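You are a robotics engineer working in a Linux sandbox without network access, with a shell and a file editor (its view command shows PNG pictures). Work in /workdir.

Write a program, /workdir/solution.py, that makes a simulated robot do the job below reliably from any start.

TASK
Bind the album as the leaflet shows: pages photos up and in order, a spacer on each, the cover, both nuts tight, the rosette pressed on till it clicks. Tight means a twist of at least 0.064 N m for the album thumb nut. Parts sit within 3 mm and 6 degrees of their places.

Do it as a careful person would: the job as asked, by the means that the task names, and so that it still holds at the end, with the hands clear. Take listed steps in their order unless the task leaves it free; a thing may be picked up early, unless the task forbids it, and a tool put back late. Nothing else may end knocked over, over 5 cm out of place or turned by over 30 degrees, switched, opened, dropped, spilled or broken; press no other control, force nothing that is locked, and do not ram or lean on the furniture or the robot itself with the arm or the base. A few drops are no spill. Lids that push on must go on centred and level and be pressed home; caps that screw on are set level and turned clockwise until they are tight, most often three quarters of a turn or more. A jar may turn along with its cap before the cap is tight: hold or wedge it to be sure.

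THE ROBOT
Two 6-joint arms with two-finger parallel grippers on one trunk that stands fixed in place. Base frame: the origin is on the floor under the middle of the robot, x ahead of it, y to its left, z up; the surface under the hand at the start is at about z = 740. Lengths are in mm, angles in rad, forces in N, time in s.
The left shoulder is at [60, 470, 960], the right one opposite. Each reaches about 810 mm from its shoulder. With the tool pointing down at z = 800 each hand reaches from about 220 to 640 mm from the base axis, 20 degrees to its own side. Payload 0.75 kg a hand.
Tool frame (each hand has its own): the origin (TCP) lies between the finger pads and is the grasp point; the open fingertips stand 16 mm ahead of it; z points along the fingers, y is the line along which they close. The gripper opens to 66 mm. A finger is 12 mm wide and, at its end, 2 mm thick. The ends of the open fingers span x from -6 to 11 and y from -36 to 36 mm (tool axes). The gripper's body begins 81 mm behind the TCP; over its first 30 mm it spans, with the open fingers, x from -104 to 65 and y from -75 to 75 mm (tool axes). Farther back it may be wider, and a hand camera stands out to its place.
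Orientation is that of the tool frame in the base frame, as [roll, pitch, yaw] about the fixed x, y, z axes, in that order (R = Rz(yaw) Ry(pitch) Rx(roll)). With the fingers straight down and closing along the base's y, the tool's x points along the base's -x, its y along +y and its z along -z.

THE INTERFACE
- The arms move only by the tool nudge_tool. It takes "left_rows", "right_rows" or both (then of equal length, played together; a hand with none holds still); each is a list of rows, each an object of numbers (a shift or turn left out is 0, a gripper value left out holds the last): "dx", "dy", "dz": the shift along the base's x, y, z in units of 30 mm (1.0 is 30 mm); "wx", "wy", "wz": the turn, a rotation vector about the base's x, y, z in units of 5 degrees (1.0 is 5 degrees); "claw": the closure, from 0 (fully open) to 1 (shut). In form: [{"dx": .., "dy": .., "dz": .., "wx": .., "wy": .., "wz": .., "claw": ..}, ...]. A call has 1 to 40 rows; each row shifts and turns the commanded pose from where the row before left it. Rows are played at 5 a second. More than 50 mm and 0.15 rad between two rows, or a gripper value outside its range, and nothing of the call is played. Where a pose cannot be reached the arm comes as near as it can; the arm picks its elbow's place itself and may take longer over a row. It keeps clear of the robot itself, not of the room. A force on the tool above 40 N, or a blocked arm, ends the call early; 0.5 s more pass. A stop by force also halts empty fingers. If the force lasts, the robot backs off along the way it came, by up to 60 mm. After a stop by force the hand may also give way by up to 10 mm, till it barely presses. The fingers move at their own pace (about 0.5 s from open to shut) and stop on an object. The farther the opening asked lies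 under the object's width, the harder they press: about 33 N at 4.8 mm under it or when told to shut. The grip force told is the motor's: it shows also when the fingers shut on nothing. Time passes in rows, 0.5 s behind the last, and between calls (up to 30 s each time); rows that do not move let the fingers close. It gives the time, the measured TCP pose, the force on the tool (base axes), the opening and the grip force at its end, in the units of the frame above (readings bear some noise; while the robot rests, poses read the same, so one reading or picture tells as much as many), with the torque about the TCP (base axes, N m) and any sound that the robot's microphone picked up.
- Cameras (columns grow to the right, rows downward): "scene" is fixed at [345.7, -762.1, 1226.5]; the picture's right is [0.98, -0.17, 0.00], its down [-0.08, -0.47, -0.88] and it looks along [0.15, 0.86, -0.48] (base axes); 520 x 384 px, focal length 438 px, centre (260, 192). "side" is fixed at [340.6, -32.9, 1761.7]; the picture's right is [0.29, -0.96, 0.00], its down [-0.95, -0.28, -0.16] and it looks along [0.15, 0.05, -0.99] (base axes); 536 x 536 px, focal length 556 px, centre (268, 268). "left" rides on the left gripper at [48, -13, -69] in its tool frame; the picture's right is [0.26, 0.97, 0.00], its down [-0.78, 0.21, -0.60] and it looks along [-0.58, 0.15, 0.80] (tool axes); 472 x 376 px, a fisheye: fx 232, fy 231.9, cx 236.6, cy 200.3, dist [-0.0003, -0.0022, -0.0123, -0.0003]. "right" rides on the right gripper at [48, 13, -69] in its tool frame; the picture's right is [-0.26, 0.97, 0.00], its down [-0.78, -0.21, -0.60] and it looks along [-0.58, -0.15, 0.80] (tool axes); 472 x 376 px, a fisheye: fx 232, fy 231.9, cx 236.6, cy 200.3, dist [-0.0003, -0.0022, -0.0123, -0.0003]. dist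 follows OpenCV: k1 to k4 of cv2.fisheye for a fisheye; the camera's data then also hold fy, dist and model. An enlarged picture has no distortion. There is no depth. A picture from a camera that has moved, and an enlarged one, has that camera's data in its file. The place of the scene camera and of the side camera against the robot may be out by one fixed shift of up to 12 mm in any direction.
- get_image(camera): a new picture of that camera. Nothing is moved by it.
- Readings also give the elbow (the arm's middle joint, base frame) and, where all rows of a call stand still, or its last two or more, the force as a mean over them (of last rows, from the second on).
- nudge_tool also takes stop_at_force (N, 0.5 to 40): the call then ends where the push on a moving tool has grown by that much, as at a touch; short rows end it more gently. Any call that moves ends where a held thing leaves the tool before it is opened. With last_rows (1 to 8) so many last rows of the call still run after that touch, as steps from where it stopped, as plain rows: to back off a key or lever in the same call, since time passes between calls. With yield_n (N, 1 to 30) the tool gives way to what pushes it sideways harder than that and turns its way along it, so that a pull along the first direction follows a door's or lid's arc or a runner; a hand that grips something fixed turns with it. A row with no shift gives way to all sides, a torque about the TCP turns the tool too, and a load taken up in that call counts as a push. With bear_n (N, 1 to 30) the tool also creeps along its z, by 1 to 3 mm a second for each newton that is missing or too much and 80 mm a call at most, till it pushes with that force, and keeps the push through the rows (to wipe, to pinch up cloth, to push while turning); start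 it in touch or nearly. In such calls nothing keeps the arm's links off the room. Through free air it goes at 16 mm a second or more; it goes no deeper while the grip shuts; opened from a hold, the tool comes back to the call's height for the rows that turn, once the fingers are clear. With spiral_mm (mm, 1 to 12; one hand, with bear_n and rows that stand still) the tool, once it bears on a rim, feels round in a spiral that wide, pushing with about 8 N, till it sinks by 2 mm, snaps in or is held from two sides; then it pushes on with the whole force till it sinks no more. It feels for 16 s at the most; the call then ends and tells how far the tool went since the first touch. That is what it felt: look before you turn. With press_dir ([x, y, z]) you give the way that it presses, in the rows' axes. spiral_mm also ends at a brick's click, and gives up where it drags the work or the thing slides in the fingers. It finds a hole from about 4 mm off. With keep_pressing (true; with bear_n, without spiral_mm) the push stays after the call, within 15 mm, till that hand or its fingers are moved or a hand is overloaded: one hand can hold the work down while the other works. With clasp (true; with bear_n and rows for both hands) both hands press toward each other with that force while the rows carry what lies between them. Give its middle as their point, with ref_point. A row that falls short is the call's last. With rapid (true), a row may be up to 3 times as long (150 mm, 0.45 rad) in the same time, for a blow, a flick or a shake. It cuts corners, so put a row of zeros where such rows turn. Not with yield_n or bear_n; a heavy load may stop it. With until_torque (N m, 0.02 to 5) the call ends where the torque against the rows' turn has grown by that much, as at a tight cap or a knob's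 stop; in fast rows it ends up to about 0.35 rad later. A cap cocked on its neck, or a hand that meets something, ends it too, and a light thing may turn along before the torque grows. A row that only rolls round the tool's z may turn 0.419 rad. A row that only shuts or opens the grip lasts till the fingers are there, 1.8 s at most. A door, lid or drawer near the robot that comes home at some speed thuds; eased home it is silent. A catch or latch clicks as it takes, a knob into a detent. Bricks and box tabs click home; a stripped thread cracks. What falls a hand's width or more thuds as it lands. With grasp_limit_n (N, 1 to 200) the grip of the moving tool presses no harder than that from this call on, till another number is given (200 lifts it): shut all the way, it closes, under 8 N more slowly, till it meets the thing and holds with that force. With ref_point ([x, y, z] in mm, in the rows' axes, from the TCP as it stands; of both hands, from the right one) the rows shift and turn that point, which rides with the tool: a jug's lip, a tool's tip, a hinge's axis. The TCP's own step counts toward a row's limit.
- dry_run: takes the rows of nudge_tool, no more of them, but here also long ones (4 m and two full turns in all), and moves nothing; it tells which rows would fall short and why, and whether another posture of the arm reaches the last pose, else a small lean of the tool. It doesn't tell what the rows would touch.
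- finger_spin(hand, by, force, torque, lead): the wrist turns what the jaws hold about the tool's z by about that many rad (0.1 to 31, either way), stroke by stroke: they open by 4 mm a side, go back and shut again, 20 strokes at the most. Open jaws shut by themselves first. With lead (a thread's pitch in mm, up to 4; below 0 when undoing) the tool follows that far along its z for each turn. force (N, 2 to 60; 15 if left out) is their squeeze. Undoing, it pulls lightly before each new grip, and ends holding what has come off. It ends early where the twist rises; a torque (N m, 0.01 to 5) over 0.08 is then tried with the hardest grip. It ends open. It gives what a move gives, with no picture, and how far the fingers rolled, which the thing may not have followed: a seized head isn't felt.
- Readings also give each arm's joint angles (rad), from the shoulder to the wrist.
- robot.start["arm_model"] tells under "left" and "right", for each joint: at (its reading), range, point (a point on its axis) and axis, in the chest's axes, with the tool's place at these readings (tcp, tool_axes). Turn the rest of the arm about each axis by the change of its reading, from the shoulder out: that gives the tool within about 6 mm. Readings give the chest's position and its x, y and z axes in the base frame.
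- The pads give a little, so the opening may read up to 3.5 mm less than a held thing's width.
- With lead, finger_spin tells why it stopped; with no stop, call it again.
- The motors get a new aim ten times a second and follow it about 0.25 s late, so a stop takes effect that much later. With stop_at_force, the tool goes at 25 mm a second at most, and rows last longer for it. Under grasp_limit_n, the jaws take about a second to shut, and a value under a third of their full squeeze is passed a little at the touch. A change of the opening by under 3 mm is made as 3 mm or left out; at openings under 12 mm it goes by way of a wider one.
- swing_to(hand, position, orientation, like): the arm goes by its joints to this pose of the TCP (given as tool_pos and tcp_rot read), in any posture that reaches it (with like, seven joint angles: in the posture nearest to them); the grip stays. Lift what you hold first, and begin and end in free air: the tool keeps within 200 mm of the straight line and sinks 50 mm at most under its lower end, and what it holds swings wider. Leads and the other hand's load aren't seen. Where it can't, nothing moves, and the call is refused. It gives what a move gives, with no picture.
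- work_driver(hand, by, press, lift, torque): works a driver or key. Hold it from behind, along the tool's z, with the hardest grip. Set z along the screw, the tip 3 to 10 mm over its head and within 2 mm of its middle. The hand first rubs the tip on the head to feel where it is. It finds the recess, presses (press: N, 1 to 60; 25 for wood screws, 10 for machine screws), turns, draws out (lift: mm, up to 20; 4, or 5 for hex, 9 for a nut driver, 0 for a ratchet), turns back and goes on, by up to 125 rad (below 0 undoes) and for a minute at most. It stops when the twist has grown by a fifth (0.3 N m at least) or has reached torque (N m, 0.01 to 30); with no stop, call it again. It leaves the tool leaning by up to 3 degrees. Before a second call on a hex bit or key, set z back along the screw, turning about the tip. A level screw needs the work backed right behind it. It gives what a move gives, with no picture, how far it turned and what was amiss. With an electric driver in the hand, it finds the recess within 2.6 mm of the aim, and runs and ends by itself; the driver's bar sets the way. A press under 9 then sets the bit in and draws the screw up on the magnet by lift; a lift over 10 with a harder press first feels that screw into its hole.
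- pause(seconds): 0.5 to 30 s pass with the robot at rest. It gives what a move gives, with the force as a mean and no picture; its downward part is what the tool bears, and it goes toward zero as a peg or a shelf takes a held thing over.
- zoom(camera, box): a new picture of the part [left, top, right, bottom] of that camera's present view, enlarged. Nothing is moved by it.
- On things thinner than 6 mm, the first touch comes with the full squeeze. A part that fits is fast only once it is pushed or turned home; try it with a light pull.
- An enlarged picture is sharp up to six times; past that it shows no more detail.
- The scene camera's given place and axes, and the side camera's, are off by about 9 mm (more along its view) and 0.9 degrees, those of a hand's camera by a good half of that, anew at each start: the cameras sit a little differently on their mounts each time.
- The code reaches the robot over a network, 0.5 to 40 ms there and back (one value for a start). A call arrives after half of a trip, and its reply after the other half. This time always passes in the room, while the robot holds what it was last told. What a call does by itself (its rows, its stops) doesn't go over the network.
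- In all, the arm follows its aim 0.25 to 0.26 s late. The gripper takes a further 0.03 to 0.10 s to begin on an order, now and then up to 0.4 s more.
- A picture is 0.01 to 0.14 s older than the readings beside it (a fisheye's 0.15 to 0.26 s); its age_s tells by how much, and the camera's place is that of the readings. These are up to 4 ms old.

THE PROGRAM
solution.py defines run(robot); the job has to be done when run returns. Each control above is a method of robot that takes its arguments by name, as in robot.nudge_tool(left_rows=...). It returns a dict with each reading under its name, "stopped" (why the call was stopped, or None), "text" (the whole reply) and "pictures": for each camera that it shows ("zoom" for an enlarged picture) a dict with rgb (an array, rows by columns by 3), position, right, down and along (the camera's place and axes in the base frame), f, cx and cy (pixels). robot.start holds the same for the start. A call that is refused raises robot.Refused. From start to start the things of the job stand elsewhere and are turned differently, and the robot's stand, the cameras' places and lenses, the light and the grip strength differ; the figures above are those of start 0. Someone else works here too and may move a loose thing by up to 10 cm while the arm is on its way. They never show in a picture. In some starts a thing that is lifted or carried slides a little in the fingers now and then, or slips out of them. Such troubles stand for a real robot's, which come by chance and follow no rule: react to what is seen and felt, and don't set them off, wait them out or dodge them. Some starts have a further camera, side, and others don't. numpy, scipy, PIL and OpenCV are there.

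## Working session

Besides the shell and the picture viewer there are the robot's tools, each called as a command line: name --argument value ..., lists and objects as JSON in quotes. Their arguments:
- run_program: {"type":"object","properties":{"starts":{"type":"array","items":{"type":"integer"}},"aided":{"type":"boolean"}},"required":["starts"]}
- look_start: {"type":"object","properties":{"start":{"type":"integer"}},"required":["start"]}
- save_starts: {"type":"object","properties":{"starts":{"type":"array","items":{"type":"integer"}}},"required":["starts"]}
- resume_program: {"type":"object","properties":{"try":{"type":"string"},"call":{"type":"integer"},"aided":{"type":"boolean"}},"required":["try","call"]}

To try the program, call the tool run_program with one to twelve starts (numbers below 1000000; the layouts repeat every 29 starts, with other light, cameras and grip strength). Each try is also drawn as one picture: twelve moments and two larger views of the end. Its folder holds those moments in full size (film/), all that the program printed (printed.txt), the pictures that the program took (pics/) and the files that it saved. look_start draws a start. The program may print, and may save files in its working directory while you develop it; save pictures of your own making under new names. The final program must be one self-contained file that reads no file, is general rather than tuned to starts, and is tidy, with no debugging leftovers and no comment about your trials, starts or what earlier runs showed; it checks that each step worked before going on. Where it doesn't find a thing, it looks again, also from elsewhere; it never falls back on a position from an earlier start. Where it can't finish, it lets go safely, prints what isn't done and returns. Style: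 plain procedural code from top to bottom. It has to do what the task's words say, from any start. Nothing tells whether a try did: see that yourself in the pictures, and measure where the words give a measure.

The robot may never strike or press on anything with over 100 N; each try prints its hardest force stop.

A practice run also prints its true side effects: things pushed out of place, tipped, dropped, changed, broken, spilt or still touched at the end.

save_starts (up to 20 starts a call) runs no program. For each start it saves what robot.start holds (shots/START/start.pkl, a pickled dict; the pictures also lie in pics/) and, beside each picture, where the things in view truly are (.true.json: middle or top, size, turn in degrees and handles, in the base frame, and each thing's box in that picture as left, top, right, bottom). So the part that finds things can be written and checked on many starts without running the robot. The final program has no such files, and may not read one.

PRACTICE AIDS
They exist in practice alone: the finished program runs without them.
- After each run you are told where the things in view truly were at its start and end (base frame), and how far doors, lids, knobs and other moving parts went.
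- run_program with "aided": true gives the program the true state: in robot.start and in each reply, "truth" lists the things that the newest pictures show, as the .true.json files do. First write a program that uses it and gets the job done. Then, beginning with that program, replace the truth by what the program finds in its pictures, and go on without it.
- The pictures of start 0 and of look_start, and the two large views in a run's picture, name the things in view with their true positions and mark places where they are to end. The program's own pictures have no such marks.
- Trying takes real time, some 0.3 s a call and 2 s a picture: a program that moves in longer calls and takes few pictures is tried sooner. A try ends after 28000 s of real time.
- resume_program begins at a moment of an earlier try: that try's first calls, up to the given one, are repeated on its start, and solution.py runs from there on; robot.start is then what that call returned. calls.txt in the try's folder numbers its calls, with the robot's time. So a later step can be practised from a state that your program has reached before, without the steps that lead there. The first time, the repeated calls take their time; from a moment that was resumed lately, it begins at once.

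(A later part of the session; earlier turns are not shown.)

View /workdir/v/b.png

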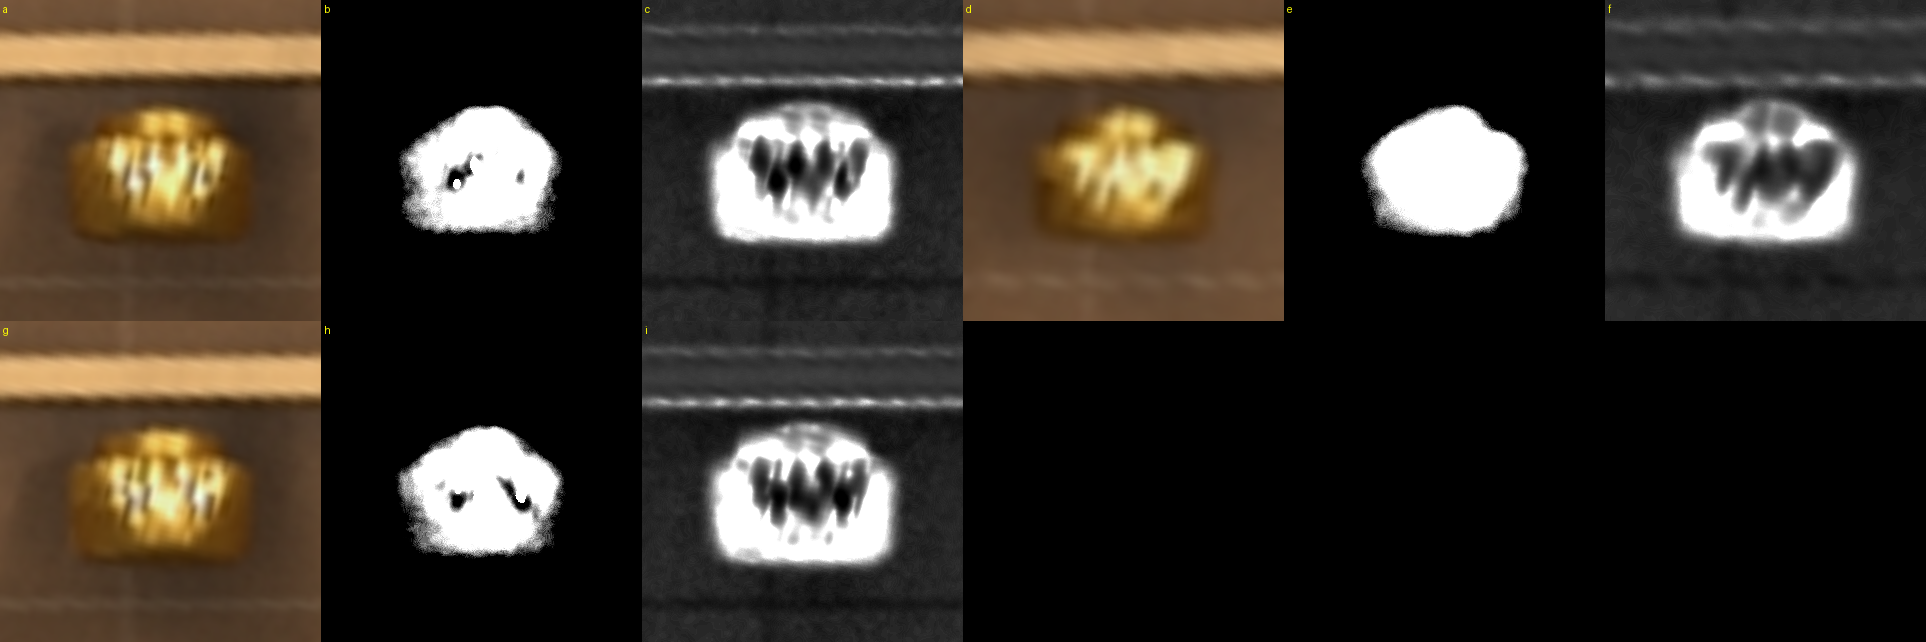

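```bash
cd /workdir && wc -l a_core.py b_see.py c_plan.py d_work.py dbg.py && cat build.sh && cat a_core.py
```

```text
  602 a_core.py
  215 b_see.py
  150 c_plan.py
  632 d_work.py
   88 dbg.py
 1687 total
#!/bin/bash
cat "$@" dbg.py > solution.py; python3 -m py_compile solution.py
from types import SimpleNamespace

import cv2
import numpy as np
from scipy import ndimage, optimize, stats
from scipy.spatial.transform import Rotation

BOARD_HALF = np.array([160.0, 380.0])
BOARD_HEIGHT = 746.0
TABLE = -6.0
ASKEW = -2.0
GRID = 25.4
BROWN = np.array([115.0, 83.0, 56.0])
UP = np.array([0.0, 0.0, 1.0])
TURNING = [0, 1, 3, 4, 5, 6]
SAG = np.array([0, 23, 10, 0, 0, 0]) / 1000
BAND = np.array([2.5, 15, 8, 3, 3, 3]) / 1000
RUN_UP = np.array([5, 20, 18, 12, 12, 12]) / 1000
STIFFNESS = np.array([43, 265, 227, 10, 70, 10])
SAFE = 64.0
PIXEL = 2.0
HANDOVER = 6.0
POST_X, POST_Y, POST_TOP = 40.0, 20.0, 38.0
LEDGE = 30.0
STUD_Y = -8.5
PITCH = 0.8
TIGHT = 0.064
LEANS = (0, 10, 18, 25, 31, 36, 39, 42, 44)
PAGE_ORDER = ("red", "cream", "green", "pink", "blue")

world = SimpleNamespace(robot=None, arms={}, things=[], fixtures=[], decoys=[], album=None, stack=3.0,
                        snapped=False, view=None, in_hand=None)


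class Trouble(Exception):
    """Something that the program cannot put right."""


# ---------------------------------------------------------------- geometry

def rot(vector):
    return cv2.Rodrigues(np.array(vector, float))[0]


def frame(axes, place):
    pose = np.eye(4)
    pose[:3, :3], pose[:3, 3] = axes, place
    return pose


def flat(x, y, z, yaw=0.0):
    return frame(rot([0, 0, yaw]), [x, y, z])


def inv(pose):
    return frame(pose[:3, :3].T, -pose[:3, :3].T @ pose[:3, 3])


def apply(pose, points):
    return np.asarray(points, float) @ pose[:3, :3].T + pose[:3, 3]


def gap(start, end):
    """Shift and rotation vector that lead from one pose to another."""
    return np.r_[end[:3, 3] - start[:3, 3], Rotation.from_matrix(end[:3, :3] @ start[:3, :3].T).as_rotvec()]


def shifted(pose, step):
    return frame(rot(step[3:]) @ pose[:3, :3], pose[:3, 3] + step[:3])


def raised(pose, height):
    return frame(pose[:3, :3], pose[:3, 3] + height * UP)


def heading(pose):
    return np.arctan2(pose[1, 0], pose[0, 0])


def wrap(angle):
    return (angle + np.pi) % (2 * np.pi) - np.pi


def leaning(place, yaw, lean):
    """Tool pose with the fingers pointing down and, by lean degrees, toward yaw; the camera is on top."""
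    return frame(rot([0, 0, yaw]) @ rot([0, -np.radians(lean), 0]) @ np.diag([1.0, -1.0, -1.0]), place)


def angle_about(axis, u, v):
    return np.arctan2(np.linalg.det([axis, u, v]), u @ v - (axis @ u) * (axis @ v))


# -------------------------------------------------------------- kinematics

def forward(arm, q):
    pose = np.eye(4)
    for axis, point, turn in zip(arm.axes, arm.points, q - arm.at):
        axes = rot(axis * turn)
        pose = pose @ frame(axes, point - axes @ point)
    return pose @ arm.home


def inverse(arm, pose):
    """Joint angles for a pose as the motors read it, elbow up; the arm stretches toward what is too far."""
    axes, (shoulder, elbow, wrist) = arm.axes, arm.points[[1, 2, 4]]
    motion = pose @ inv(arm.home)
    goal, upper, fore = apply(motion, wrist) - shoulder, shoulder - elbow, wrist - elbow
    bend = angle_about(axes[2], fore, upper)
    cosine = (upper @ upper + fore @ fore - goal @ goal) / 2 / np.linalg.norm(upper) / np.linalg.norm(fore)
    d = np.zeros(6)
    d[2] = bend - np.sign(bend) * np.arccos(np.clip(cosine, -1, 1))
    d[0] = angle_about(axes[0], wrist - shoulder, goal)
    d[1] = angle_about(axes[1], rot(axes[2] * d[2]) @ fore - upper, goal @ rot(axes[0] * d[0]))
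    rest = (rot(axes[0] * d[0]) @ rot(axes[1] * d[1]) @ rot(axes[2] * d[2])).T @ motion[:3, :3]
    bend = angle_about(axes[4], axes[5], axes[3])
    d[4] = bend - np.sign(bend) * np.arccos(np.clip(axes[3] @ rest @ axes[5], -1, 1))
    d[3] = angle_about(axes[3], rot(axes[4] * d[4]) @ axes[5], rest @ axes[5])
    d[5] = angle_about(axes[5], axes[4], (rot(axes[3] * d[3]) @ rot(axes[4] * d[4])).T @ rest @ axes[4])
    return wrap(arm.at + d)


def tip_pose(arm, q=None, calib=None):
    """True pose of the point between the fingertips, in the board's frame."""
    q, calib = arm.q if q is None else q, arm.calib if calib is None else calib
    return frame(rot(calib[3:6]), calib[:3]) @ forward(arm, q + calib[6:12]) @ flat(*calib[12:])


def joints_for(arm, tip):
    calib = arm.calib
    return inverse(arm, inv(frame(rot(calib[3:6]), calib[:3])) @ tip @ flat(*-calib[12:])) - calib[6:12]


def read_pose(reply, name):
    return frame(Rotation.from_euler('xyz', reply[name + '_tcp_rot']).as_matrix(), reply[name + '_tool_pos'])


def note(reply):
    """Takes both arms' state from a reply; joint and tool readings are merged."""
    for name, arm in world.arms.items():
        q = np.array(reply[name + '_joint angles'])[TURNING]
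        pose, weight = forward(arm, q), np.repeat([1 / 0.2, 1 / 0.0007], 3)
        slope = np.array([gap(pose, forward(arm, q + 1e-3 * e)) * weight / 1e-3 for e in np.eye(6)])
        arm.q = q + np.linalg.solve(slope @ slope.T + np.eye(6) / 0.0007 ** 2,
                                    slope @ (gap(pose, read_pose(reply, name)) * weight))
        arm.opening = reply[name + '_opening']
    world.snapped |= any(line.startswith('heard') and ('snap' in line or 'click' in line)
                         for line in reply.get('text', '').splitlines())
    return reply


def make_arm(start, name):
    model = start['arm_model'][name]
    chest = frame(np.array(start['chest axes']).T, start['chest position'])
    axes = np.array(model['axis'])[TURNING] @ chest[:3, :3].T
    tool = Rotation.from_matrix(np.array(model['tool_axes']).T).as_matrix()
    return SimpleNamespace(
        name=name, side=1 if name == 'left' else -1, axes=axes / np.linalg.norm(axes, axis=1)[:, None],
        points=apply(chest, np.array(model['point'])[TURNING]), at=np.array(model['at'])[TURNING],
        limits=np.array(model['range'])[TURNING], home=chest @ frame(tool, model['tcp']),
        calib=np.r_[0, 0, -BOARD_HEIGHT, np.zeros(9), 1, 0, 14.5],
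        spread=np.diag(np.r_[60, 60, 5, 0.004, 0.004, 0.1, 0.001, [0.03] * 5, 2, 1, 2] ** 2),
        felt=[(np.full(6, 9), np.full(6, way), SAG - way * BAND) for way in (1, -1)],
        q=None, aim=None, sure=False, parked=False, held=None, taken=None, opening=None, mount=None, seen_at=None, gain=np.ones(3))


# ------------------------------------------------------------------ motion

def play(arm, aims, openings, **options):
    """Sends the motors through a list of joint aims, one a row. A stop leaves their aim unknown."""
    rows, pose = [], forward(arm, arm.aim)
    for aim, opening in zip(aims, openings):
        aim = np.clip(aim, arm.limits[:, 0] + 0.01, arm.limits[:, 1] - 0.01)
        step, pose = gap(pose, forward(arm, aim)), forward(arm, aim)
        count = int(max(np.linalg.norm(step[:3]) / 48, np.linalg.norm(step[3:]) / 0.145)) + 1
        values = (np.r_[step[:3] / 30, np.degrees(step[3:]) / 5] / count).tolist()
        values += [] if opening is None else [float(1 - opening / 66)]
        rows += [dict(zip(('dx', 'dy', 'dz', 'wx', 'wy', 'wz', 'claw'), values))] * count
    for first in range(0, len(rows), 40):
        reply = note(world.robot.nudge_tool(**{arm.name + '_rows': rows[first:first + 40]}, yield_n=30, **options))
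        arm.aim, arm.sure = aim, arm.sure and not reply['stopped']
        if reply['stopped']:
            arm.aim = arm.q - hang(arm, arm.q)[0]
            break
    return reply


def hang(arm, q):
    """How far each joint sags from its aim, and its dead band, as felt in postures like this one."""
    postures, ways, lags = np.array(arm.felt).transpose(1, 0, 2)
    weight = abs(ways) * (0.03 + np.exp(-((postures - q)[:, :3] ** 2).sum(1, keepdims=True) / 0.1))
    ahead, back = ((weight * lags * side).sum(0) / (weight * side).sum(0) for side in (ways > 0, ways < 0))
    return (ahead + back) / 2, np.maximum(back - ahead, 0) / 2


def spaced(arm, path, pace, turn=0.09):
    """Postures along a path of postures, about pace mm apart, with a gentle start and end."""
    poses = [forward(arm, q) for q in path]
    steps = [gap(a, b) for a, b in zip(poses, poses[1:])]
    length = [max(np.linalg.norm(s[:3]) / pace, np.linalg.norm(s[3:]) / turn, abs(d).max() / turn / 2, 1e-6)
              for s, d in zip(steps, np.diff(path, axis=0))]
    marks = np.r_[0, np.cumsum(length)]
    share = np.linspace(0, 1, int(marks[-1] * 1.5) + 3)[1:]
    share = share * share * (3 - 2 * share)
    return list(np.array([np.interp(share * marks[-1], marks, joint) for joint in np.transpose(path)]).T)


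def aims_for(arm, postures):
    """Motor aims that make up for sag and friction along postures, and the way each joint last went."""
    aims, way, last = [], np.zeros(6), arm.q
    for q in postures:
        moved = abs(q - last) > 0.0015
        way, last = np.where(moved, np.sign(q - last), way), np.where(moved, q, last)
        sag, band = hang(arm, q)
        aims.append(q - sag + way * band)
    return aims, way


def follow(arm, postures, free=True, opening=None, after=0, **options):
    """Goes through postures and ends with the joints at ease. In free air it learns how they hang."""
    aims, way = aims_for(arm, postures)
    start, end = arm.q, postures[-1]
    openings = [None] * after + [opening] * (len(aims) + 3 - after)
    reply = play(arm, aims + [aims[-1]] * 2 + [end - hang(arm, end)[0]], openings, **options)
    if free and arm.sure:
        moved = np.ptp([start] + postures, axis=0) > 0.004
        arm.felt.append((arm.q, way * moved * (aims[-1] < arm.limits[:, 1] - 0.01), arm.q - aims[-1]))
    return reply


def swing(arm, q):
    """Goes to a posture through free air; this also makes the motors' aim known."""
    pose = forward(arm, q)
    try:
        reply = note(world.robot.swing_to(
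            hand=arm.name, position=pose[:3, 3].tolist(), like=np.insert(q, 2, 0).tolist(),
            orientation=Rotation.from_matrix(pose[:3, :3]).as_euler('xyz').tolist()))
    except world.robot.Refused as e:
        print('  REFUSED', e)
        return
    arm.aim, arm.sure = q, not reply['stopped']


def line(arm, start, goal):
    """Postures along a short straight move. The elbow's friction costs most, so the others stand in for it."""
    here, path, others = tip_pose(arm, start), [start], np.delete(np.eye(6), 2, 0)
    weight = np.repeat([10, 200], 3)
    for share in np.linspace(0, 1, 5)[1:]:
        q, target = path[-1], shifted(here, gap(here, goal) * share)
        for _ in range(2):
            pose = tip_pose(arm, q)
            slope = np.array([gap(pose, tip_pose(arm, q + 1e-3 * e)) * weight / 1e-3 for e in others])
            q = q + np.linalg.solve(slope @ slope.T + 400 * np.eye(5), slope @ (gap(pose, target) * weight)) @ others
        path.append(q)
    if np.linalg.norm(gap(tip_pose(arm, q), goal)[3:]) > 0.025:
        return [start] + [joints_for(arm, shifted(here, gap(here, goal) * share)) for share in (0.25, 0.5, 0.75, 1)]
    return path


def glide(arm, goal, pace=5, **options):
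    """A short straight move of the fingertips."""
    return follow(arm, spaced(arm, line(arm, arm.q, goal), pace), **options)


def wriggling(arm, path, pace=0.35):
    """Postures that creep along a path while the tool sways by a millimetre, so that holes find their posts."""
    postures = np.array(spaced(arm, path, pace))
    phase = 2 * np.pi * np.arange(len(postures))[::-1]
    return list(postures + np.outer(np.sin(phase / 9), [0.0022, 0, 0, 0, 0, 0])
                + np.outer(np.sin(phase / 6), [0, 0, 0, 0, 0.007, 0]))


def wriggle(arm, goal, pace=0.35):
    follow(arm, wriggling(arm, line(arm, arm.q, goal), pace), free=False)


def come_down(arm, goal, bias=0, depth=0, sway=False):
    """Comes down on a pose with all joints on the move, which repeats best, and goes depth mm on.

    Returns the bias on the joints that would have met the pose."""
    onward = line(arm, joints_for(arm, goal), raised(goal, -max(depth, 8)))
    start = onward[0] - np.where(onward[-1] - onward[0] < -0.002, -RUN_UP, RUN_UP)
    postures = spaced(arm, [arm.q, start + bias], 8)
    if sway:
        postures += spaced(arm, np.array([start] + onward[:2]) + bias, 4) + wriggling(arm, np.array(onward[1:]) + bias)
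    else:
        postures += spaced(arm, np.array([start] + onward[:5 if depth else 1]) + bias, 4)
    follow(arm, postures, free=False)
    return bias + onward[0] - arm.q


def crossing(arm, start, end, heights):
    """Postures that lead by the joints from one to another, with the fingertips at these heights."""
    path = np.linspace(start, end, len(heights))
    for q, height in zip(path, heights):
        for _ in range(2):
            z = tip_pose(arm, q)[2, 3]
            q[1] += 0.01 * (height - z) / (tip_pose(arm, q + [0, 0.01, 0, 0, 0, 0])[2, 3] - z)
    return list(path)


def travel(arm, goal, height=SAFE, opening=None):
    """Rises to a safe height, crosses over and comes down on a pose. A load is carried low, in case it falls."""
    if not arm.sure:
        here = tip_pose(arm)
        follow(arm, spaced(arm, line(arm, arm.q, raised(here, max(height + 30 - here[2, 3], 0))), 12))
        swing(arm, arm.q)
    here, end = tip_pose(arm), joints_for(arm, goal)
    if arm.held is None:
        heights, pace = np.linspace(max(height, here[2, 3]), max(height, goal[2, 3] + 8), 12), 36
    else:
        heights, pace = carrying_heights(arm, crossing(arm, arm.q, end, np.full(12, 40))), 26
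        heights[0], heights[-1] = max(heights[0], here[2, 3]), max(heights[-1], goal[2, 3] + 8)
    lift = line(arm, arm.q, raised(here, heights[0] - here[2, 3]))
    drop = line(arm, end, raised(goal, heights[-1] - goal[2, 3]))[::-1]
    rise = spaced(arm, lift, 12) if heights[0] > here[2, 3] + 3 else []
    follow(arm, rise + spaced(arm, crossing(arm, lift[-1], drop[0], heights), pace, 0.12) + spaced(arm, drop, 12),
           opening=opening, after=len(rise))
    if arm.sure:
        swing(arm, arm.aim)


def grip(arm, opening, limit=200):
    claw = float(np.clip(1 - opening / 66, 0, 1))
    return note(world.robot.nudge_tool(**{arm.name + '_rows': [{'claw': claw}, {}]}, grasp_limit_n=limit))


def feel_friction(arm):
    """Feels each joint's dead band by coming to one posture from both sides."""
    middle = arm.q
    for way in (1, -1, 1, -1):
        far = middle - way * np.array([12, 45, -30, 15, 15, 15]) / 1000
        follow(arm, spaced(arm, [arm.q, far], 25) + spaced(arm, [far, middle], 10))


# ----------------------------------------------------------------- cameras

def given_pose(picture):
    axes = np.array([picture['right'], picture['down'], picture['along']]).T
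    return frame(Rotation.from_matrix(axes).as_matrix(), picture['position'])


def project(picture, points):
    """Pixels of points given in the camera's frame."""
    off_axis = np.hypot(points[..., 0], points[..., 1]) + 1e-9
    angle = np.arctan2(off_axis, points[..., 2])
    if 'dist' in picture:
        radius = angle * np.polyval(np.r_[picture['dist'][::-1], 1], angle ** 2)
    else:
        radius = np.tan(angle)
    scale = np.where(angle < 1.06, radius, 50) / off_axis
    return np.stack([picture['f'] * scale * points[..., 0] + picture['cx'] - 0.5,
                     picture.get('fy', picture['f']) * scale * points[..., 1] + picture['cy'] - 0.5], -1)


def rays(picture, pixels):
    """Directions, in the camera's frame, of fisheye pixels."""
    plane = (pixels + 0.5 - [picture['cx'], picture['cy']]) / [picture['f'], picture['fy']]
    radius = np.linalg.norm(plane, axis=-1, keepdims=True) + 1e-9
    angle = radius
    for _ in range(4):
        angle = radius / np.polyval(np.r_[picture['dist'][::-1], 1], angle ** 2)
    return np.concatenate([plane / radius * np.sin(angle), np.cos(angle)], -1)


def sample(image, picture, pose, points):
    """Image values at points of a thing whose pose in the camera's frame is given; NaN out of view."""
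    pixels = project(picture, apply(pose, points)).astype(np.float32).reshape(len(points), -1, 2)
    values = cv2.remap(image, pixels[..., 0], pixels[..., 1], cv2.INTER_CUBIC,
                       borderMode=cv2.BORDER_CONSTANT, borderValue=[np.nan] * 4)
    return values.reshape(points.shape[:-1] + image.shape[2:])


def profiles(image, picture, pose, points, along, across, offsets, width):
    """Image values on short lines across an edge, each averaged along the edge."""
    spots = (points[:, None, None] + across[:, None, None] * offsets[:, None, None]
             + along[:, None, None] * np.linspace(-width, width, 7)[:, None])
    return sample(image, picture, pose, spots).mean(2)


def peaks(scores, offsets):
    """Place and height of each row's highest peak; no height where it lies at the row's end."""
    scores = np.nan_to_num(scores)
    index, rows = np.clip(scores.argmax(1), 1, len(offsets) - 2), np.arange(len(scores))
    a, b, c = scores[rows, index - 1], scores[rows, index], scores[rows, index + 1]
    shift = np.clip(0.5 * (a - c) / np.minimum(a - 2 * b + c, -1e-9), -1, 1)
    return offsets[index] + shift * (offsets[1] - offsets[0]), b * (b >= a) * (b >= c)


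def fit_lines(picture, pose_of, prior, spread, guess, points, along, found, noise):
    """Adjusts parameters till a model's edges pass through the points found on them.

    Returns the parameters, their covariance and each point's miss in pixels."""
    pixels = project(picture, apply(pose_of(guess), found))
    weight, steps = np.linalg.inv(spread), np.sqrt(np.diag(spread)) * 1e-3
    for _ in range(5):
        pose = pose_of(guess)
        model = project(picture, apply(pose, points))
        normal = (project(picture, apply(pose, points + 0.3 * along)) - model)[:, ::-1] * [1, -1]
        normal /= np.linalg.norm(normal, axis=1, keepdims=True) + 1e-9
        miss = ((pixels - model) * normal).sum(1)
        slope = np.array([((project(picture, apply(pose_of(guess + step), points)) - model) * normal).sum(1)
                          for step in np.diag(steps)]) / steps[:, None]
        scale = max(noise, 1.5 * np.median(abs(miss)))
        trust = slope / (scale * (1 + (miss / scale) ** 2)) ** 2
        information = trust @ slope.T + weight
        guess = guess + np.linalg.solve(information, trust @ miss + weight @ (prior - guess))
    return guess, np.linalg.inv(information), miss


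def segments(*lines):
    """Points, about so many mm apart, and directions along (start, end, spacing) lines."""
    points, along = [], []
    for start, end, spacing in lines:
        run = np.subtract(end, start, dtype=float)
        count = max(1, round(np.linalg.norm(run) / spacing))
        points += [start + run * (k + 0.5) / count for k in range(count)]
        along += [run / np.linalg.norm(run)] * count
    return np.array(points), np.array(along)


# ------------------------------------------------------------- calibration

def calibrate_mount(arm):
    """Finds where the hand's camera sits, from the open fingers' outline against the bare table."""
    picture = world.robot.zoom(camera=arm.name, box=[120, 80, 360, 272])['pictures']['zoom']
    nominal = inv(forward(arm, arm.q) @ flat(*arm.calib[12:])) @ given_pose(picture)
    lines = []
    for side in (1, -1):
        a, b, c, d, e = (np.array([[11.0, 12.3, -27.4], [4.9, 1.45, 0], [4.9, 0.15, 0], [-4.9, 0.05, 0],
                                   [-14.2, 2.55, -27.4]]) + [0, arm.opening / 2, 0]) * [1, side, 1]
        lines += [(*pair[::side], 1.5) for pair in ((a, b), (c, d), (d, e))]
    points, along = segments(*lines)
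    grey = picture['rgb'].astype(np.float32).mean(2)
    grey /= np.percentile(grey, 75)
    across = np.cross(points - nominal[:3, 3], along)
    across /= np.linalg.norm(across, axis=1, keepdims=True)
    shifts = np.mgrid[-16:17:2, -16:17:2, -16:17:2].reshape(3, -1).T
    outside, inside = (sample(np.minimum(grey, 0.6), picture, inv(nominal), points + across * d - shifts[:, None])
                       for d in (1.2, -1.2))
    shift = np.r_[shifts[np.nan_to_num(outside - inside).sum(1).argmax()], 0, 0, 0]
    spread = np.diag(np.repeat([6.0, 0.008], 3) ** 2)
    for reach in (3, 1.5, 1):
        offsets = np.linspace(-reach, reach, 31)
        values = profiles(grey, picture, inv(shifted(nominal, shift)), points, along, across, offsets, 0.4)
        offset, height = peaks(np.gradient(values, axis=1), offsets)
        ok = height > 0.02
        if ok.sum() < 30:
            return False
        shift, _, miss = fit_lines(picture, lambda s: inv(shifted(nominal, s)), np.zeros(6), spread, shift,
                                   points[ok], along[ok], (points + across * offset[:, None])[ok], 0.5)
    arm.mount = shifted(nominal, shift)
    print('mount', arm.name, shift.round(3), (abs(miss) < 1).sum(), len(points), np.median(abs(miss)))
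    return (abs(miss) < 1).sum() > 0.7 * len(points)


def board_in_camera(arm, calib=None):
    return inv(tip_pose(arm, calib=calib) @ arm.mount)


def find_board(arm):
    """From high up, fits the board's outline; the board's frame is then the frame of all poses."""
    picture = world.robot.get_image(camera=arm.name)['pictures'][arm.name]
    rgb = cv2.GaussianBlur(picture['rgb'].astype(np.float32), (0, 0), 0.8) + 1
    bright = rgb.min(2)
    rgb /= np.median(rgb[(bright > np.percentile(bright, 75)) & (bright < np.percentile(bright, 92))], axis=0)
    red, green, blue = rgb.transpose(2, 0, 1)
    brown = (red > 1.12 * green) & (red < 1.7 * green) & (green > 1.1 * blue) & (green < 1.8 * blue) & (red > 0.2)
    labels, count = ndimage.label(ndimage.binary_opening(brown, iterations=2))
    if not count:
        return False
    board = labels == np.bincount(labels[brown & (labels > 0)]).argmax()
    arm.gain = (BROWN / np.median(picture['rgb'][board], axis=0)).astype(np.float32)
    rim = ndimage.binary_dilation(board) & ~ndimage.binary_fill_holes(board)
    hull = cv2.fillConvexPoly(np.zeros(rim.shape, np.uint8), cv2.convexHull(cv2.findNonZero(board.astype(np.uint8))), 1)
    rim &= ndimage.maximum_filter(blue * (hull == 0), 7) > 0.5
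    if rim.sum() < 200:
        return False
    directions = rays(picture, np.argwhere(rim)[:, ::-1])

    def on_board(calib):
        camera = inv(board_in_camera(arm, calib))
        ways = directions @ camera[:3, :3].T
        return camera[:2, 3] - ways[:, :2] * camera[2, 3] / np.minimum(ways[:, 2:], -0.1)

    start, sigma = arm.calib.copy(), np.sqrt(np.diag(arm.spread))
    corners = cv2.boxPoints(cv2.minAreaRect(on_board(start).astype(np.float32)))
    short = min(corners[1] - corners[0], corners[2] - corners[1], key=np.linalg.norm)
    base = inv(flat(*corners.mean(0), 0, np.arctan(short[1] / short[0]))) @ frame(rot(start[3:6]), start[:3])
    start[:6] = gap(np.eye(4), base)
    fit = optimize.least_squares(
        lambda d: np.r_[(abs(on_board(start + d * sigma)) - BOARD_HALF).max(1) / 3, d], np.zeros(15), loss='soft_l1')
    arm.calib = start + fit.x * sigma
    print('board', arm.name, rim.sum(), np.median(abs(fit.fun)), arm.calib.round(3))
    if not locate(arm, picture).locked:
        return False
    print('rim', np.percentile(abs((abs(on_board(arm.calib)) - BOARD_HALF).max(1)), [50, 75, 90]))
    return np.percentile(abs((abs(on_board(arm.calib)) - BOARD_HALF).max(1)), 88) < 10


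def grid_lines():
    lines = [([i * GRID, (j + 0.1) * GRID, 0], [i * GRID, (j + 0.9) * GRID, 0], 10)
             for i in range(-6, 7) for j in range(-14, 14)]
    lines += [([(i + 0.1) * GRID, j * GRID, 0], [(i + 0.9) * GRID, j * GRID, 0], 10)
              for i in range(-6, 6) for j in range(-14, 15)]
    return segments(*lines)


GRID_POINTS, GRID_ALONG = grid_lines()


def finger_points(opening, depths):
    """Corners of the two fingers' cross-sections at these depths behind their tips."""
    d = np.array(depths, float)[:, None]
    corners = np.stack([[4.9, 4.9, -4.9, -4.9] + d * [0.22, 0.22, -0.34, -0.34],
                        [0, 1.5, 1.5, 0] + d * [0.05, 0.4, 0.4, 0.08] + opening / 2, -d * [1, 1, 1, 1]], -1)
    return [corners.reshape(-1, 3) * [1, side, 1] for side in (1, -1)]


def without_fingers(arm, picture, rgb):
    """The picture with NaN where the fingers hide the view."""
    hidden = np.zeros(rgb.shape[:2], np.uint8)
    for finger in finger_points(arm.opening, np.arange(0, 81, 10)):
        pixels = project(picture, apply(inv(arm.mount), finger)).round().astype(np.int32)
        for first in range(0, len(pixels) - 4, 4):
            cv2.fillConvexPoly(hidden, cv2.convexHull(pixels[first:first + 8]), 1)
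    return np.where(ndimage.binary_dilation(hidden, iterations=2)[..., None], np.nan, rgb).astype(np.float32)


def outline_shift(picture, pose, bare, white):
    """How far from its expected place the board shows, by where its bare top meets the white table."""
    corners = np.array([[1, 1, 0], [-1, 1, 0], [-1, -1, 0], [1, -1, 0], [1, 1, 0]]) * np.r_[BOARD_HALF, 0]
    points, along = segments(*[(a, b, 12) for a, b in zip(corners, corners[1:])])
    shifts, out = np.mgrid[-32:33:2, -32:33:2, 0:1].reshape(3, -1).T, 4 * np.cross(along, UP)
    inside, outside = (sample(image.astype(np.float32), picture, pose, points + step + shifts[:, None])
                       for image, step in ((bare, -out), (white, out)))
    return shifts[(np.nansum(inside * outside, 1) - 0.1 * np.linalg.norm(shifts, axis=1)).argmax()]


def locate(arm, picture):
    """Corrects the arm's calibration by the grid on the board; gives the picture with its true pose."""
    rgb = picture['rgb'].astype(np.float32)
    soft = cv2.GaussianBlur(rgb, (0, 0), 0.8) + 1
    pose = board_in_camera(arm)
    ratio = np.log(soft * arm.gain / BROWN)
    level = ratio.mean(2)
    bare = (abs(ratio - level[..., None]).max(2) < 0.13) & (level > -0.8) & (level < 0.4)
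    ridges = np.clip(cv2.GaussianBlur(level, (0, 0), 0.3) - cv2.GaussianBlur(level, (0, 0), 2.2), -0.1, 0.1)
    ridges = (ridges * ndimage.binary_erosion(bare, iterations=2)).astype(np.float32)
    moved = 0 if arm.seen_at is None else np.linalg.norm(arm.q - arm.seen_at)
    spread = arm.spread + np.diag(np.r_[0.2, 0.2, 0.1, 0, 0, 0.0005, [0.0005 + 0.004 * moved] * 6, 0, 0, 0] ** 2)
    calib, locked = arm.calib.copy(), False
    if tip_pose(arm)[2, 3] > 80:
        calib[:3] -= outline_shift(picture, pose, bare, ratio[..., 2] > 0.8)
    across, pose = np.cross(UP, GRID_ALONG), board_in_camera(arm, calib)
    pixels = project(picture, apply(pose, GRID_POINTS))
    sharp = np.linalg.norm(project(picture, apply(pose, GRID_POINTS + across)) - pixels, axis=1) > 0.45
    shown = sharp & (pixels > 3).all(1) & (pixels < np.array(rgb.shape[1::-1]) - 4).all(1)
    points, along, across = GRID_POINTS[shown], GRID_ALONG[shown], across[shown]
    for reach in (12, 6, 3, 1.5) if len(points) > 30 else ():
        offsets = np.linspace(-reach, reach, int(reach * 6) + 5)
        offset, height = peaks(profiles(ridges, picture, board_in_camera(arm, calib), points, along, across,
                                        offsets, 3), offsets)
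        ok, locked = height > 0.006, False
        ways, shifts = along[ok, :2] > 0.5, (across * offset[:, None])[ok]
        if ways.sum(0).min() < 12:
            break
        common = np.array([np.median(shifts[ways[:, 1], 0]), np.median(shifts[ways[:, 0], 1]), 0])
        calib[:3] -= common
        calib, after, miss = fit_lines(picture, lambda c: board_in_camera(arm, c), arm.calib, spread, calib,
                                       points[ok], along[ok], points[ok] + shifts - common, 0.4)
        good = abs(miss) < 0.4
        locked = (ways[good].sum(0) > np.maximum(0.55 * ways.sum(0), 12)).all()
    if locked:
        if np.linalg.norm(gap(tip_pose(arm), tip_pose(arm, calib=calib))[:3]) > 4: print('  locate', arm.name, good.sum(), good.mean().round(2), np.median(abs(miss)).round(2), (gap(tip_pose(arm), tip_pose(arm, calib=calib)) * [1, 1, 1, 1000, 1000, 1000]).round(1))
        arm.calib, arm.spread, arm.seen_at = calib, after, arm.q
    else:
        print('  NOLOCK', arm.name)
    return SimpleNamespace(picture=picture, rgb=without_fingers(arm, picture, rgb * arm.gain),
                           board=board_in_camera(arm), tip=tip_pose(arm), locked=locked)


def look(arm):
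    return locate(arm, world.robot.get_image(camera=arm.name)['pictures'][arm.name])


def set_up(arm):
    """Turns the hand camera-side up and calibrates it on the fingers and on the board."""
    for x, y in ((270, 190), (230, 280), (250, 110)):
        swing(arm, joints_for(arm, leaning([x, arm.side * y, 110], 0, 30)))
        grip(arm, 66)
        if calibrate_mount(arm):
            break
    else:
        raise Trouble('the fingers of the %s hand could not be made out' % arm.name)
    base = arm.calib
    for x, y in ((420, 100), (380, 180), (470, 40)):
        arm.calib = base
        swing(arm, joints_for(arm, leaning([x, arm.side * y, 190], 0, 33)))
        note(world.robot.pause(seconds=0.5))
        if find_board(arm):
            return feel_friction(arm)
    raise Trouble('the board could not be found')
```

```bash
cd /workdir && cat b_see.py
```

```text
# ---------------------------------------------------------- finding things

COLOURS = {'red': (190, 46, 58), 'cream': (214, 197, 160), 'green': (102, 135, 87), 'pink': (222, 150, 152),
           'blue': (62, 86, 130), 'tan': (200, 162, 110), 'grey': (62, 56, 50)}


def circle(x, y, z, radius, count):
    angles = np.linspace(0, 2 * np.pi, count, endpoint=False)
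    out = np.stack([np.cos(angles), np.sin(angles), 0 * angles], -1)
    return [x, y, z] + radius * out, np.cross(UP, out)


def card(half, thick, zones, holes_y=20, height=None, turns=1, squeeze=20, depth=5.5):
    """A flat part: x runs along it, y toward its spine, z up from its underside."""
    x, y = half
    lines = segments(*[((-s * (x - 4), -s * y, thick), (s * (x - 4), -s * y, thick), 4) for s in (1, -1)],
                     *[((s * x, -s * (y - 2), thick), (s * x, s * (y - 2), thick), 2) for s in (1, -1)])
    holes = [circle(side * POST_X, holes_y, thick, 2.9, 10) for side in (1, -1) if holes_y is not None]
    return SimpleNamespace(half=np.array(half, float), height=height or thick, zones=zones, turns=turns, round=False,
                           edges=[np.concatenate(part) for part in zip(lines, *holes)], holes_y=holes_y, squeeze=squeeze,
                           slack=1, thick=thick, depths=(depth, 0), offsets=(0, -12, -24, -34, 12, 24, 34))


def disc(radius, height, colour, slack, depth, *rims):
    return SimpleNamespace(half=np.array([radius, radius], float), height=height, turns=48, round=True, squeeze=15,
                           zones=[(colour, (radius, -radius, radius), None)], slack=slack, thick=rims[0][1],
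                           depths=(depth,), offsets=(0, -0.33 * radius, -0.6 * radius),
                           edges=[np.concatenate(part) for part in zip(*(circle(0, 0, z, r, 40) for r, z in rims))])


def page(colour):
    return card((60, 28), 2, [(colour, (60, -28, 28), (46, -21.5, 7))], height=5)


KINDS = {colour + ' page': page(colour) for colour in PAGE_ORDER} | {
    'spacer': card((60, 8), 3, [('tan', (60, -8, 8), None)], holes_y=0, turns=2, squeeze=28, depth=3),
    'front cover': card((61, 29), 3, [('red', (61, 10.5, 29), None), ('grey', (61, -29, 10.5), None)], height=8,
                        squeeze=26),
    'back cover': card((61, 29), 3, [('grey', (61, -29, 29), None)], holes_y=None, height=POST_TOP),
    'nut': disc(9, 11.5, 'brass', 1, -2.5, (8.3, 11.5)),
    'rosette': disc(15, 12, 'red', 1.8, -1.5, (14.7, 6), (5.3, 10.5))}
FALLEN_NUT = SimpleNamespace(half=np.array([6.0, 9.0]), height=18, thick=9, turns=1, round=False, holes_y=None,
                             squeeze=15, depths=(-2,), offsets=(0,))


def underside(kind):
    """Points all over the underside of a kind of thing."""
    return np.mgrid[-1:1:41j, -1:1:15j, 0:1].reshape(3, -1).T * np.r_[kind.half, 0]


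def ground_under(place):
    return 0.0 if (abs(place[:2]) < BOARD_HALF).all() else TABLE


def likeness(rgb, colour, on_board):
    """How much each pixel looks like a colour, in light or in shade."""
    if colour == 'brass':
        red, green, blue = np.moveaxis(rgb, -1, 0)
        yellow = np.clip(((2 * green - red - blue) / (green + 40) - 0.08) / 0.08, 0, 1) * (red > 0.97 * green)
        return np.maximum(yellow, on_board & (green > 0.95 * red) & (green > 190))
    ratio = np.log((np.maximum(rgb, 0) + 3) / np.add(COLOURS[colour], 3))
    level = ratio.mean(-1)
    hue = np.linalg.norm(ratio - level[..., None], axis=-1) / (0.33 if colour in ('red', 'blue') else 0.17)
    own = np.exp(-hue ** 4) * (level > (-0.95 if colour == 'cream' else -1.4)) * (level < 0.5)
    if colour == 'tan':
        level = np.nan_to_num(level, nan=-3)
        own *= ~on_board | (level - ndimage.grey_opening(level, 13) > 0.22)
    return own


def stencil(kind, zone, yaw):
    """Weights that add up a colour inside a zone of a part and take off that around it."""
    reach = (np.hypot(*kind.half) + 8) // PIXEL * PIXEL
    u, v = np.mgrid[-reach:reach + 1:PIXEL, -reach:reach + 1:PIXEL]
    x, y = u * np.cos(yaw) + v * np.sin(yaw), v * np.cos(yaw) - u * np.sin(yaw)

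    def outside(half, low, high):
        return np.hypot(x, y) - half if kind.round else np.maximum(abs(x) - half, np.maximum(low - y, y - high))

    distance = outside(*zone[1])
    if zone[2]:
        distance = np.maximum(distance, -outside(*zone[2]))
    inner, outer = np.clip(-distance / PIXEL, 0, 1), np.clip(distance / PIXEL, 0, 1) * (distance < 8)
    return (inner / inner.sum() - 1.4 * outer / outer.sum()).astype(np.float32)


def search(view, kind, plane, reach, any_turn=True):
    """Poses near plane, and level with it, at which a view shows a kind of thing: (score, pose), best first."""
    span = (reach + np.hypot(*kind.half) + 8) // PIXEL * PIXEL
    u, v = np.mgrid[-span:span + 1:PIXEL, -span:span + 1:PIXEL]
    points = np.stack([u, v, 0 * u + kind.thick], -1)
    rgb = sample(cv2.GaussianBlur(view.rgb, (5, 5), 1), view.picture, view.board @ plane, points)
    place, unseen = apply(plane, points), np.isnan(rgb[..., 0])
    on_board = (abs(place[..., :2]) < BOARD_HALF + 3).all(-1) & (place[..., 2] < 16)
    maps = [np.where(unseen, 0.3, likeness(rgb, zone[0], on_board)).astype(np.float32) for zone in kind.zones]
    yaws = [0] if kind.round else np.radians(np.arange(0, 360 / kind.turns, 6) if any_turn else np.arange(-8, 9, 4))
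    scores = np.array([np.mean([cv2.filter2D(own, -1, stencil(kind, zone, yaw))
                                for own, zone in zip(maps, kind.zones)], 0) for yaw in yaws])
    best, found = scores.max(0) * (np.hypot(u, v) <= reach), []
    while best.max() > 0.3 and len(found) < 8:
        at = np.unravel_index(best.argmax(), best.shape)
        pose = flat(u[at], v[at], 0, yaws[scores[(slice(None), *at)].argmax()])
        found.append((best[at], plane @ pose))
        best[(abs(apply(inv(pose), points)[..., :2]) < 1.6 * kind.half + 4).all(-1)] = 0
    return found


def contrast(view, kind):
    """The image that edges are looked for in. For flat parts hue counts most, as prints and shadows change little of it."""
    image = np.log(np.maximum(view.rgb, 0) + 25)
    return image if kind.round else 4 * image - 3 * image.mean(2, keepdims=True)


def edge_strength(view, image, kind, poses):
    """The mean contrast across a thing's edges, for each of some poses."""
    points, along = kind.edges
    spots = np.array([points + np.cross(along, UP) * side + along * step for side in (-1, 1) for step in (-0.7, 0.7)])
    values = sample(image, view.picture, view.board, np.array([apply(pose, spots) for pose in poses]))
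    strength = np.minimum(np.linalg.norm(values[:, 2:].mean(1) - values[:, :2].mean(1), axis=-1), 0.6)
    return np.nansum(strength, 1) / (np.isfinite(strength).sum(1) + 1)


def fit_edges(view, image, kind, pose, lift, tilt):
    """Fits a thing's edges, its height free by about lift mm and its tilt by tilt rad.

    Returns the pose and the share of the edges in view that lie where they should; glare may hide part of a rim."""
    points, along = kind.edges
    across, guess = np.cross(along, UP), np.zeros(7)
    spread = np.diag(np.r_[4, 4, lift, np.broadcast_to(tilt, 2), 1e-4 if kind.round else 0.06, 0.2] ** 2)

    def pose_of(p):
        return view.board @ pose @ frame(rot(p[3:6]) * np.r_[1 + p[6] / kind.half, 1], p[:3])

    for reach in (4, 2.5, 1.5, 1.2):
        offsets = np.arange(-reach, reach + 0.01, 0.2)
        values = profiles(image, view.picture, pose_of(guess), points, along, across, offsets, 0.8)
        seen = np.isfinite(values).all((1, 2))
        slope = np.linalg.norm(ndimage.gaussian_filter1d(values, 1.5, axis=1, order=1, mode='nearest'), axis=-1)
        offset, height = peaks(slope * np.exp(-0.3 * (offsets / reach) ** 2), offsets)
        ok = seen & (height > (0.015 if kind.round else 0.02))
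        if ok.sum() < 10:
            return pose, 0
        guess, _, miss = fit_lines(view.picture, pose_of, np.zeros(7), spread, guess, points[ok], along[ok],
                                   (points + across * offset[:, None])[ok], 0.5)
    shown = max(ok.sum(), 0.6 * seen.sum()) if kind.round else seen.sum()
    return pose @ frame(rot(guess[3:6]), guess[:3]), (abs(miss) < kind.slack).sum() / shown


def refine(view, kind, guesses, lift, tilt, slide=12):
    """Fits of a thing's edges from some guesses, best first: (pose, quality). A flat part may be off lengthwise by slide mm."""
    image, fits = contrast(view, kind), []
    for guess in guesses:
        if not kind.round:
            slid = [guess @ flat(x, 0, 0) for x in range(-slide, slide + 1)]
            guess = slid[edge_strength(view, image, kind, slid).argmax()]
        fits.append(fit_edges(view, image, kind, guess, lift, tilt))
    return sorted(fits, key=lambda fit: -edge_strength(view, image, kind, [fit[0]])[0] * fit[1])


def colour_share(view, kind, pose, colour, extent, but=None):
    """How much of what shows of a zone of a flat part has a colour."""
    half, low, high = extent
    points = np.moveaxis(np.mgrid[2 - half:half - 1:2, low + 2:high - 1:1, kind.thick:kind.thick + 1][..., 0], 0, -1)
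    rgb = sample(cv2.GaussianBlur(view.rgb, (5, 5), 1), view.picture, view.board @ pose, points)
    x, y = points[..., 0], points[..., 1]
    shown = np.isfinite(rgb[..., 0]) & ((abs(x) > but[0] + 3) | (y < but[1] - 3) | (y > but[2] + 3) if but else True)
    return ((likeness(rgb, colour, np.False_) > 0.3) & shown).sum() / (shown.sum() + 1)


def is_sound(view, kind, pose, quality):
    """Whether a fit can be trusted: above ground, edges where they should be, the right colours, a page's photos up."""
    if kind.round:
        return quality > 0.8
    corner = min(apply(pose, underside(kind)), key=lambda point: point[2])
    return (quality > 0.8 and corner[2] > ground_under(corner) - 8
            and all(colour_share(view, kind, pose, *zone) > 0.72 for zone in kind.zones)
            and all(colour_share(view, kind, pose, colour, photos) < 0.6 for colour, _, photos in kind.zones if photos))


def find_brass(view, place):
    """The middle of the tip of a post or of the stud, looked for near a place: (place, score)."""
    plane = flat(*place)
    camera = inv(view.board @ plane)[:3, 3]
    points = np.moveaxis(np.mgrid[-12:12.1:0.2, -12:12.1:0.2, 0:1][..., 0], 0, -1)
    red, green, blue = np.moveaxis(sample(view.rgb, view.picture, view.board @ plane, points), -1, 0) + 8
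    glare = ndimage.binary_dilation((green > 205) & (green > 0.96 * red) & (green > 1.05 * blue), iterations=4)
    brass = np.maximum(np.clip((green / blue - 1.45) / 0.35, 0, 1), glare)
    patch = points[25:-25, 25:-25, :2]
    distances = [np.linalg.norm(patch - camera[:2] * depth / (camera[2] + depth), axis=-1) - radius
                 for depth, radius in [(0, 1.8)] + [(depth, 2.4) for depth in range(2, 20)]]
    inner, outer = np.min(distances[:4], 0) < 0, (np.min(distances[:4], 0) < 1.5) & (np.min(distances, 0) > 0)
    weights = (inner / inner.sum() - outer / outer.sum()).astype(np.float32)
    scores = cv2.matchTemplate(np.nan_to_num(brass, nan=0.2).astype(np.float32), weights, cv2.TM_CCORR)
    at = np.unravel_index(scores.argmax(), scores.shape)
    return apply(plane, np.r_[(np.array(at) - 25) * 0.2, 0]), scores[at]


def find_fallen_nut(view, place):
    """The pose of a nut that lies on its side near a place, x toward its narrow foot; None if there is none."""
    plane, points = flat(*place), np.moveaxis(np.mgrid[-24:24.1:0.25, -24:24.1:0.25, 9:10][..., 0], 0, -1)
    rgb = sample(view.rgb, view.picture, view.board @ plane, points)
    brass = likeness(rgb, 'brass', np.bool_(place[2] >= 0)) > 0.5
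    labels, count = ndimage.label(ndimage.binary_opening(
        ndimage.binary_fill_holes(ndimage.binary_closing(brass, iterations=3)), iterations=3))
    if not count:
        return None
    spots = points[labels == np.bincount(labels[labels > 0]).argmax()][:, :2]
    spreads, axes = np.linalg.eigh(np.cov(spots.T))
    foot = axes[:, 0] * np.sign(stats.skew(spots @ axes[:, 0]))
    print('  fallen?', len(spots) / 16, np.sqrt(spreads).round(1), stats.skew(spots @ foot).round(2), foot.round(2), spots.mean(0).round(1))
    if 140 < len(spots) / 16 < 250 and spreads[0] < 0.65 * spreads[1]:
        return plane @ flat(*spots.mean(0), 0, np.arctan2(foot[1], foot[0]))
    return None
```

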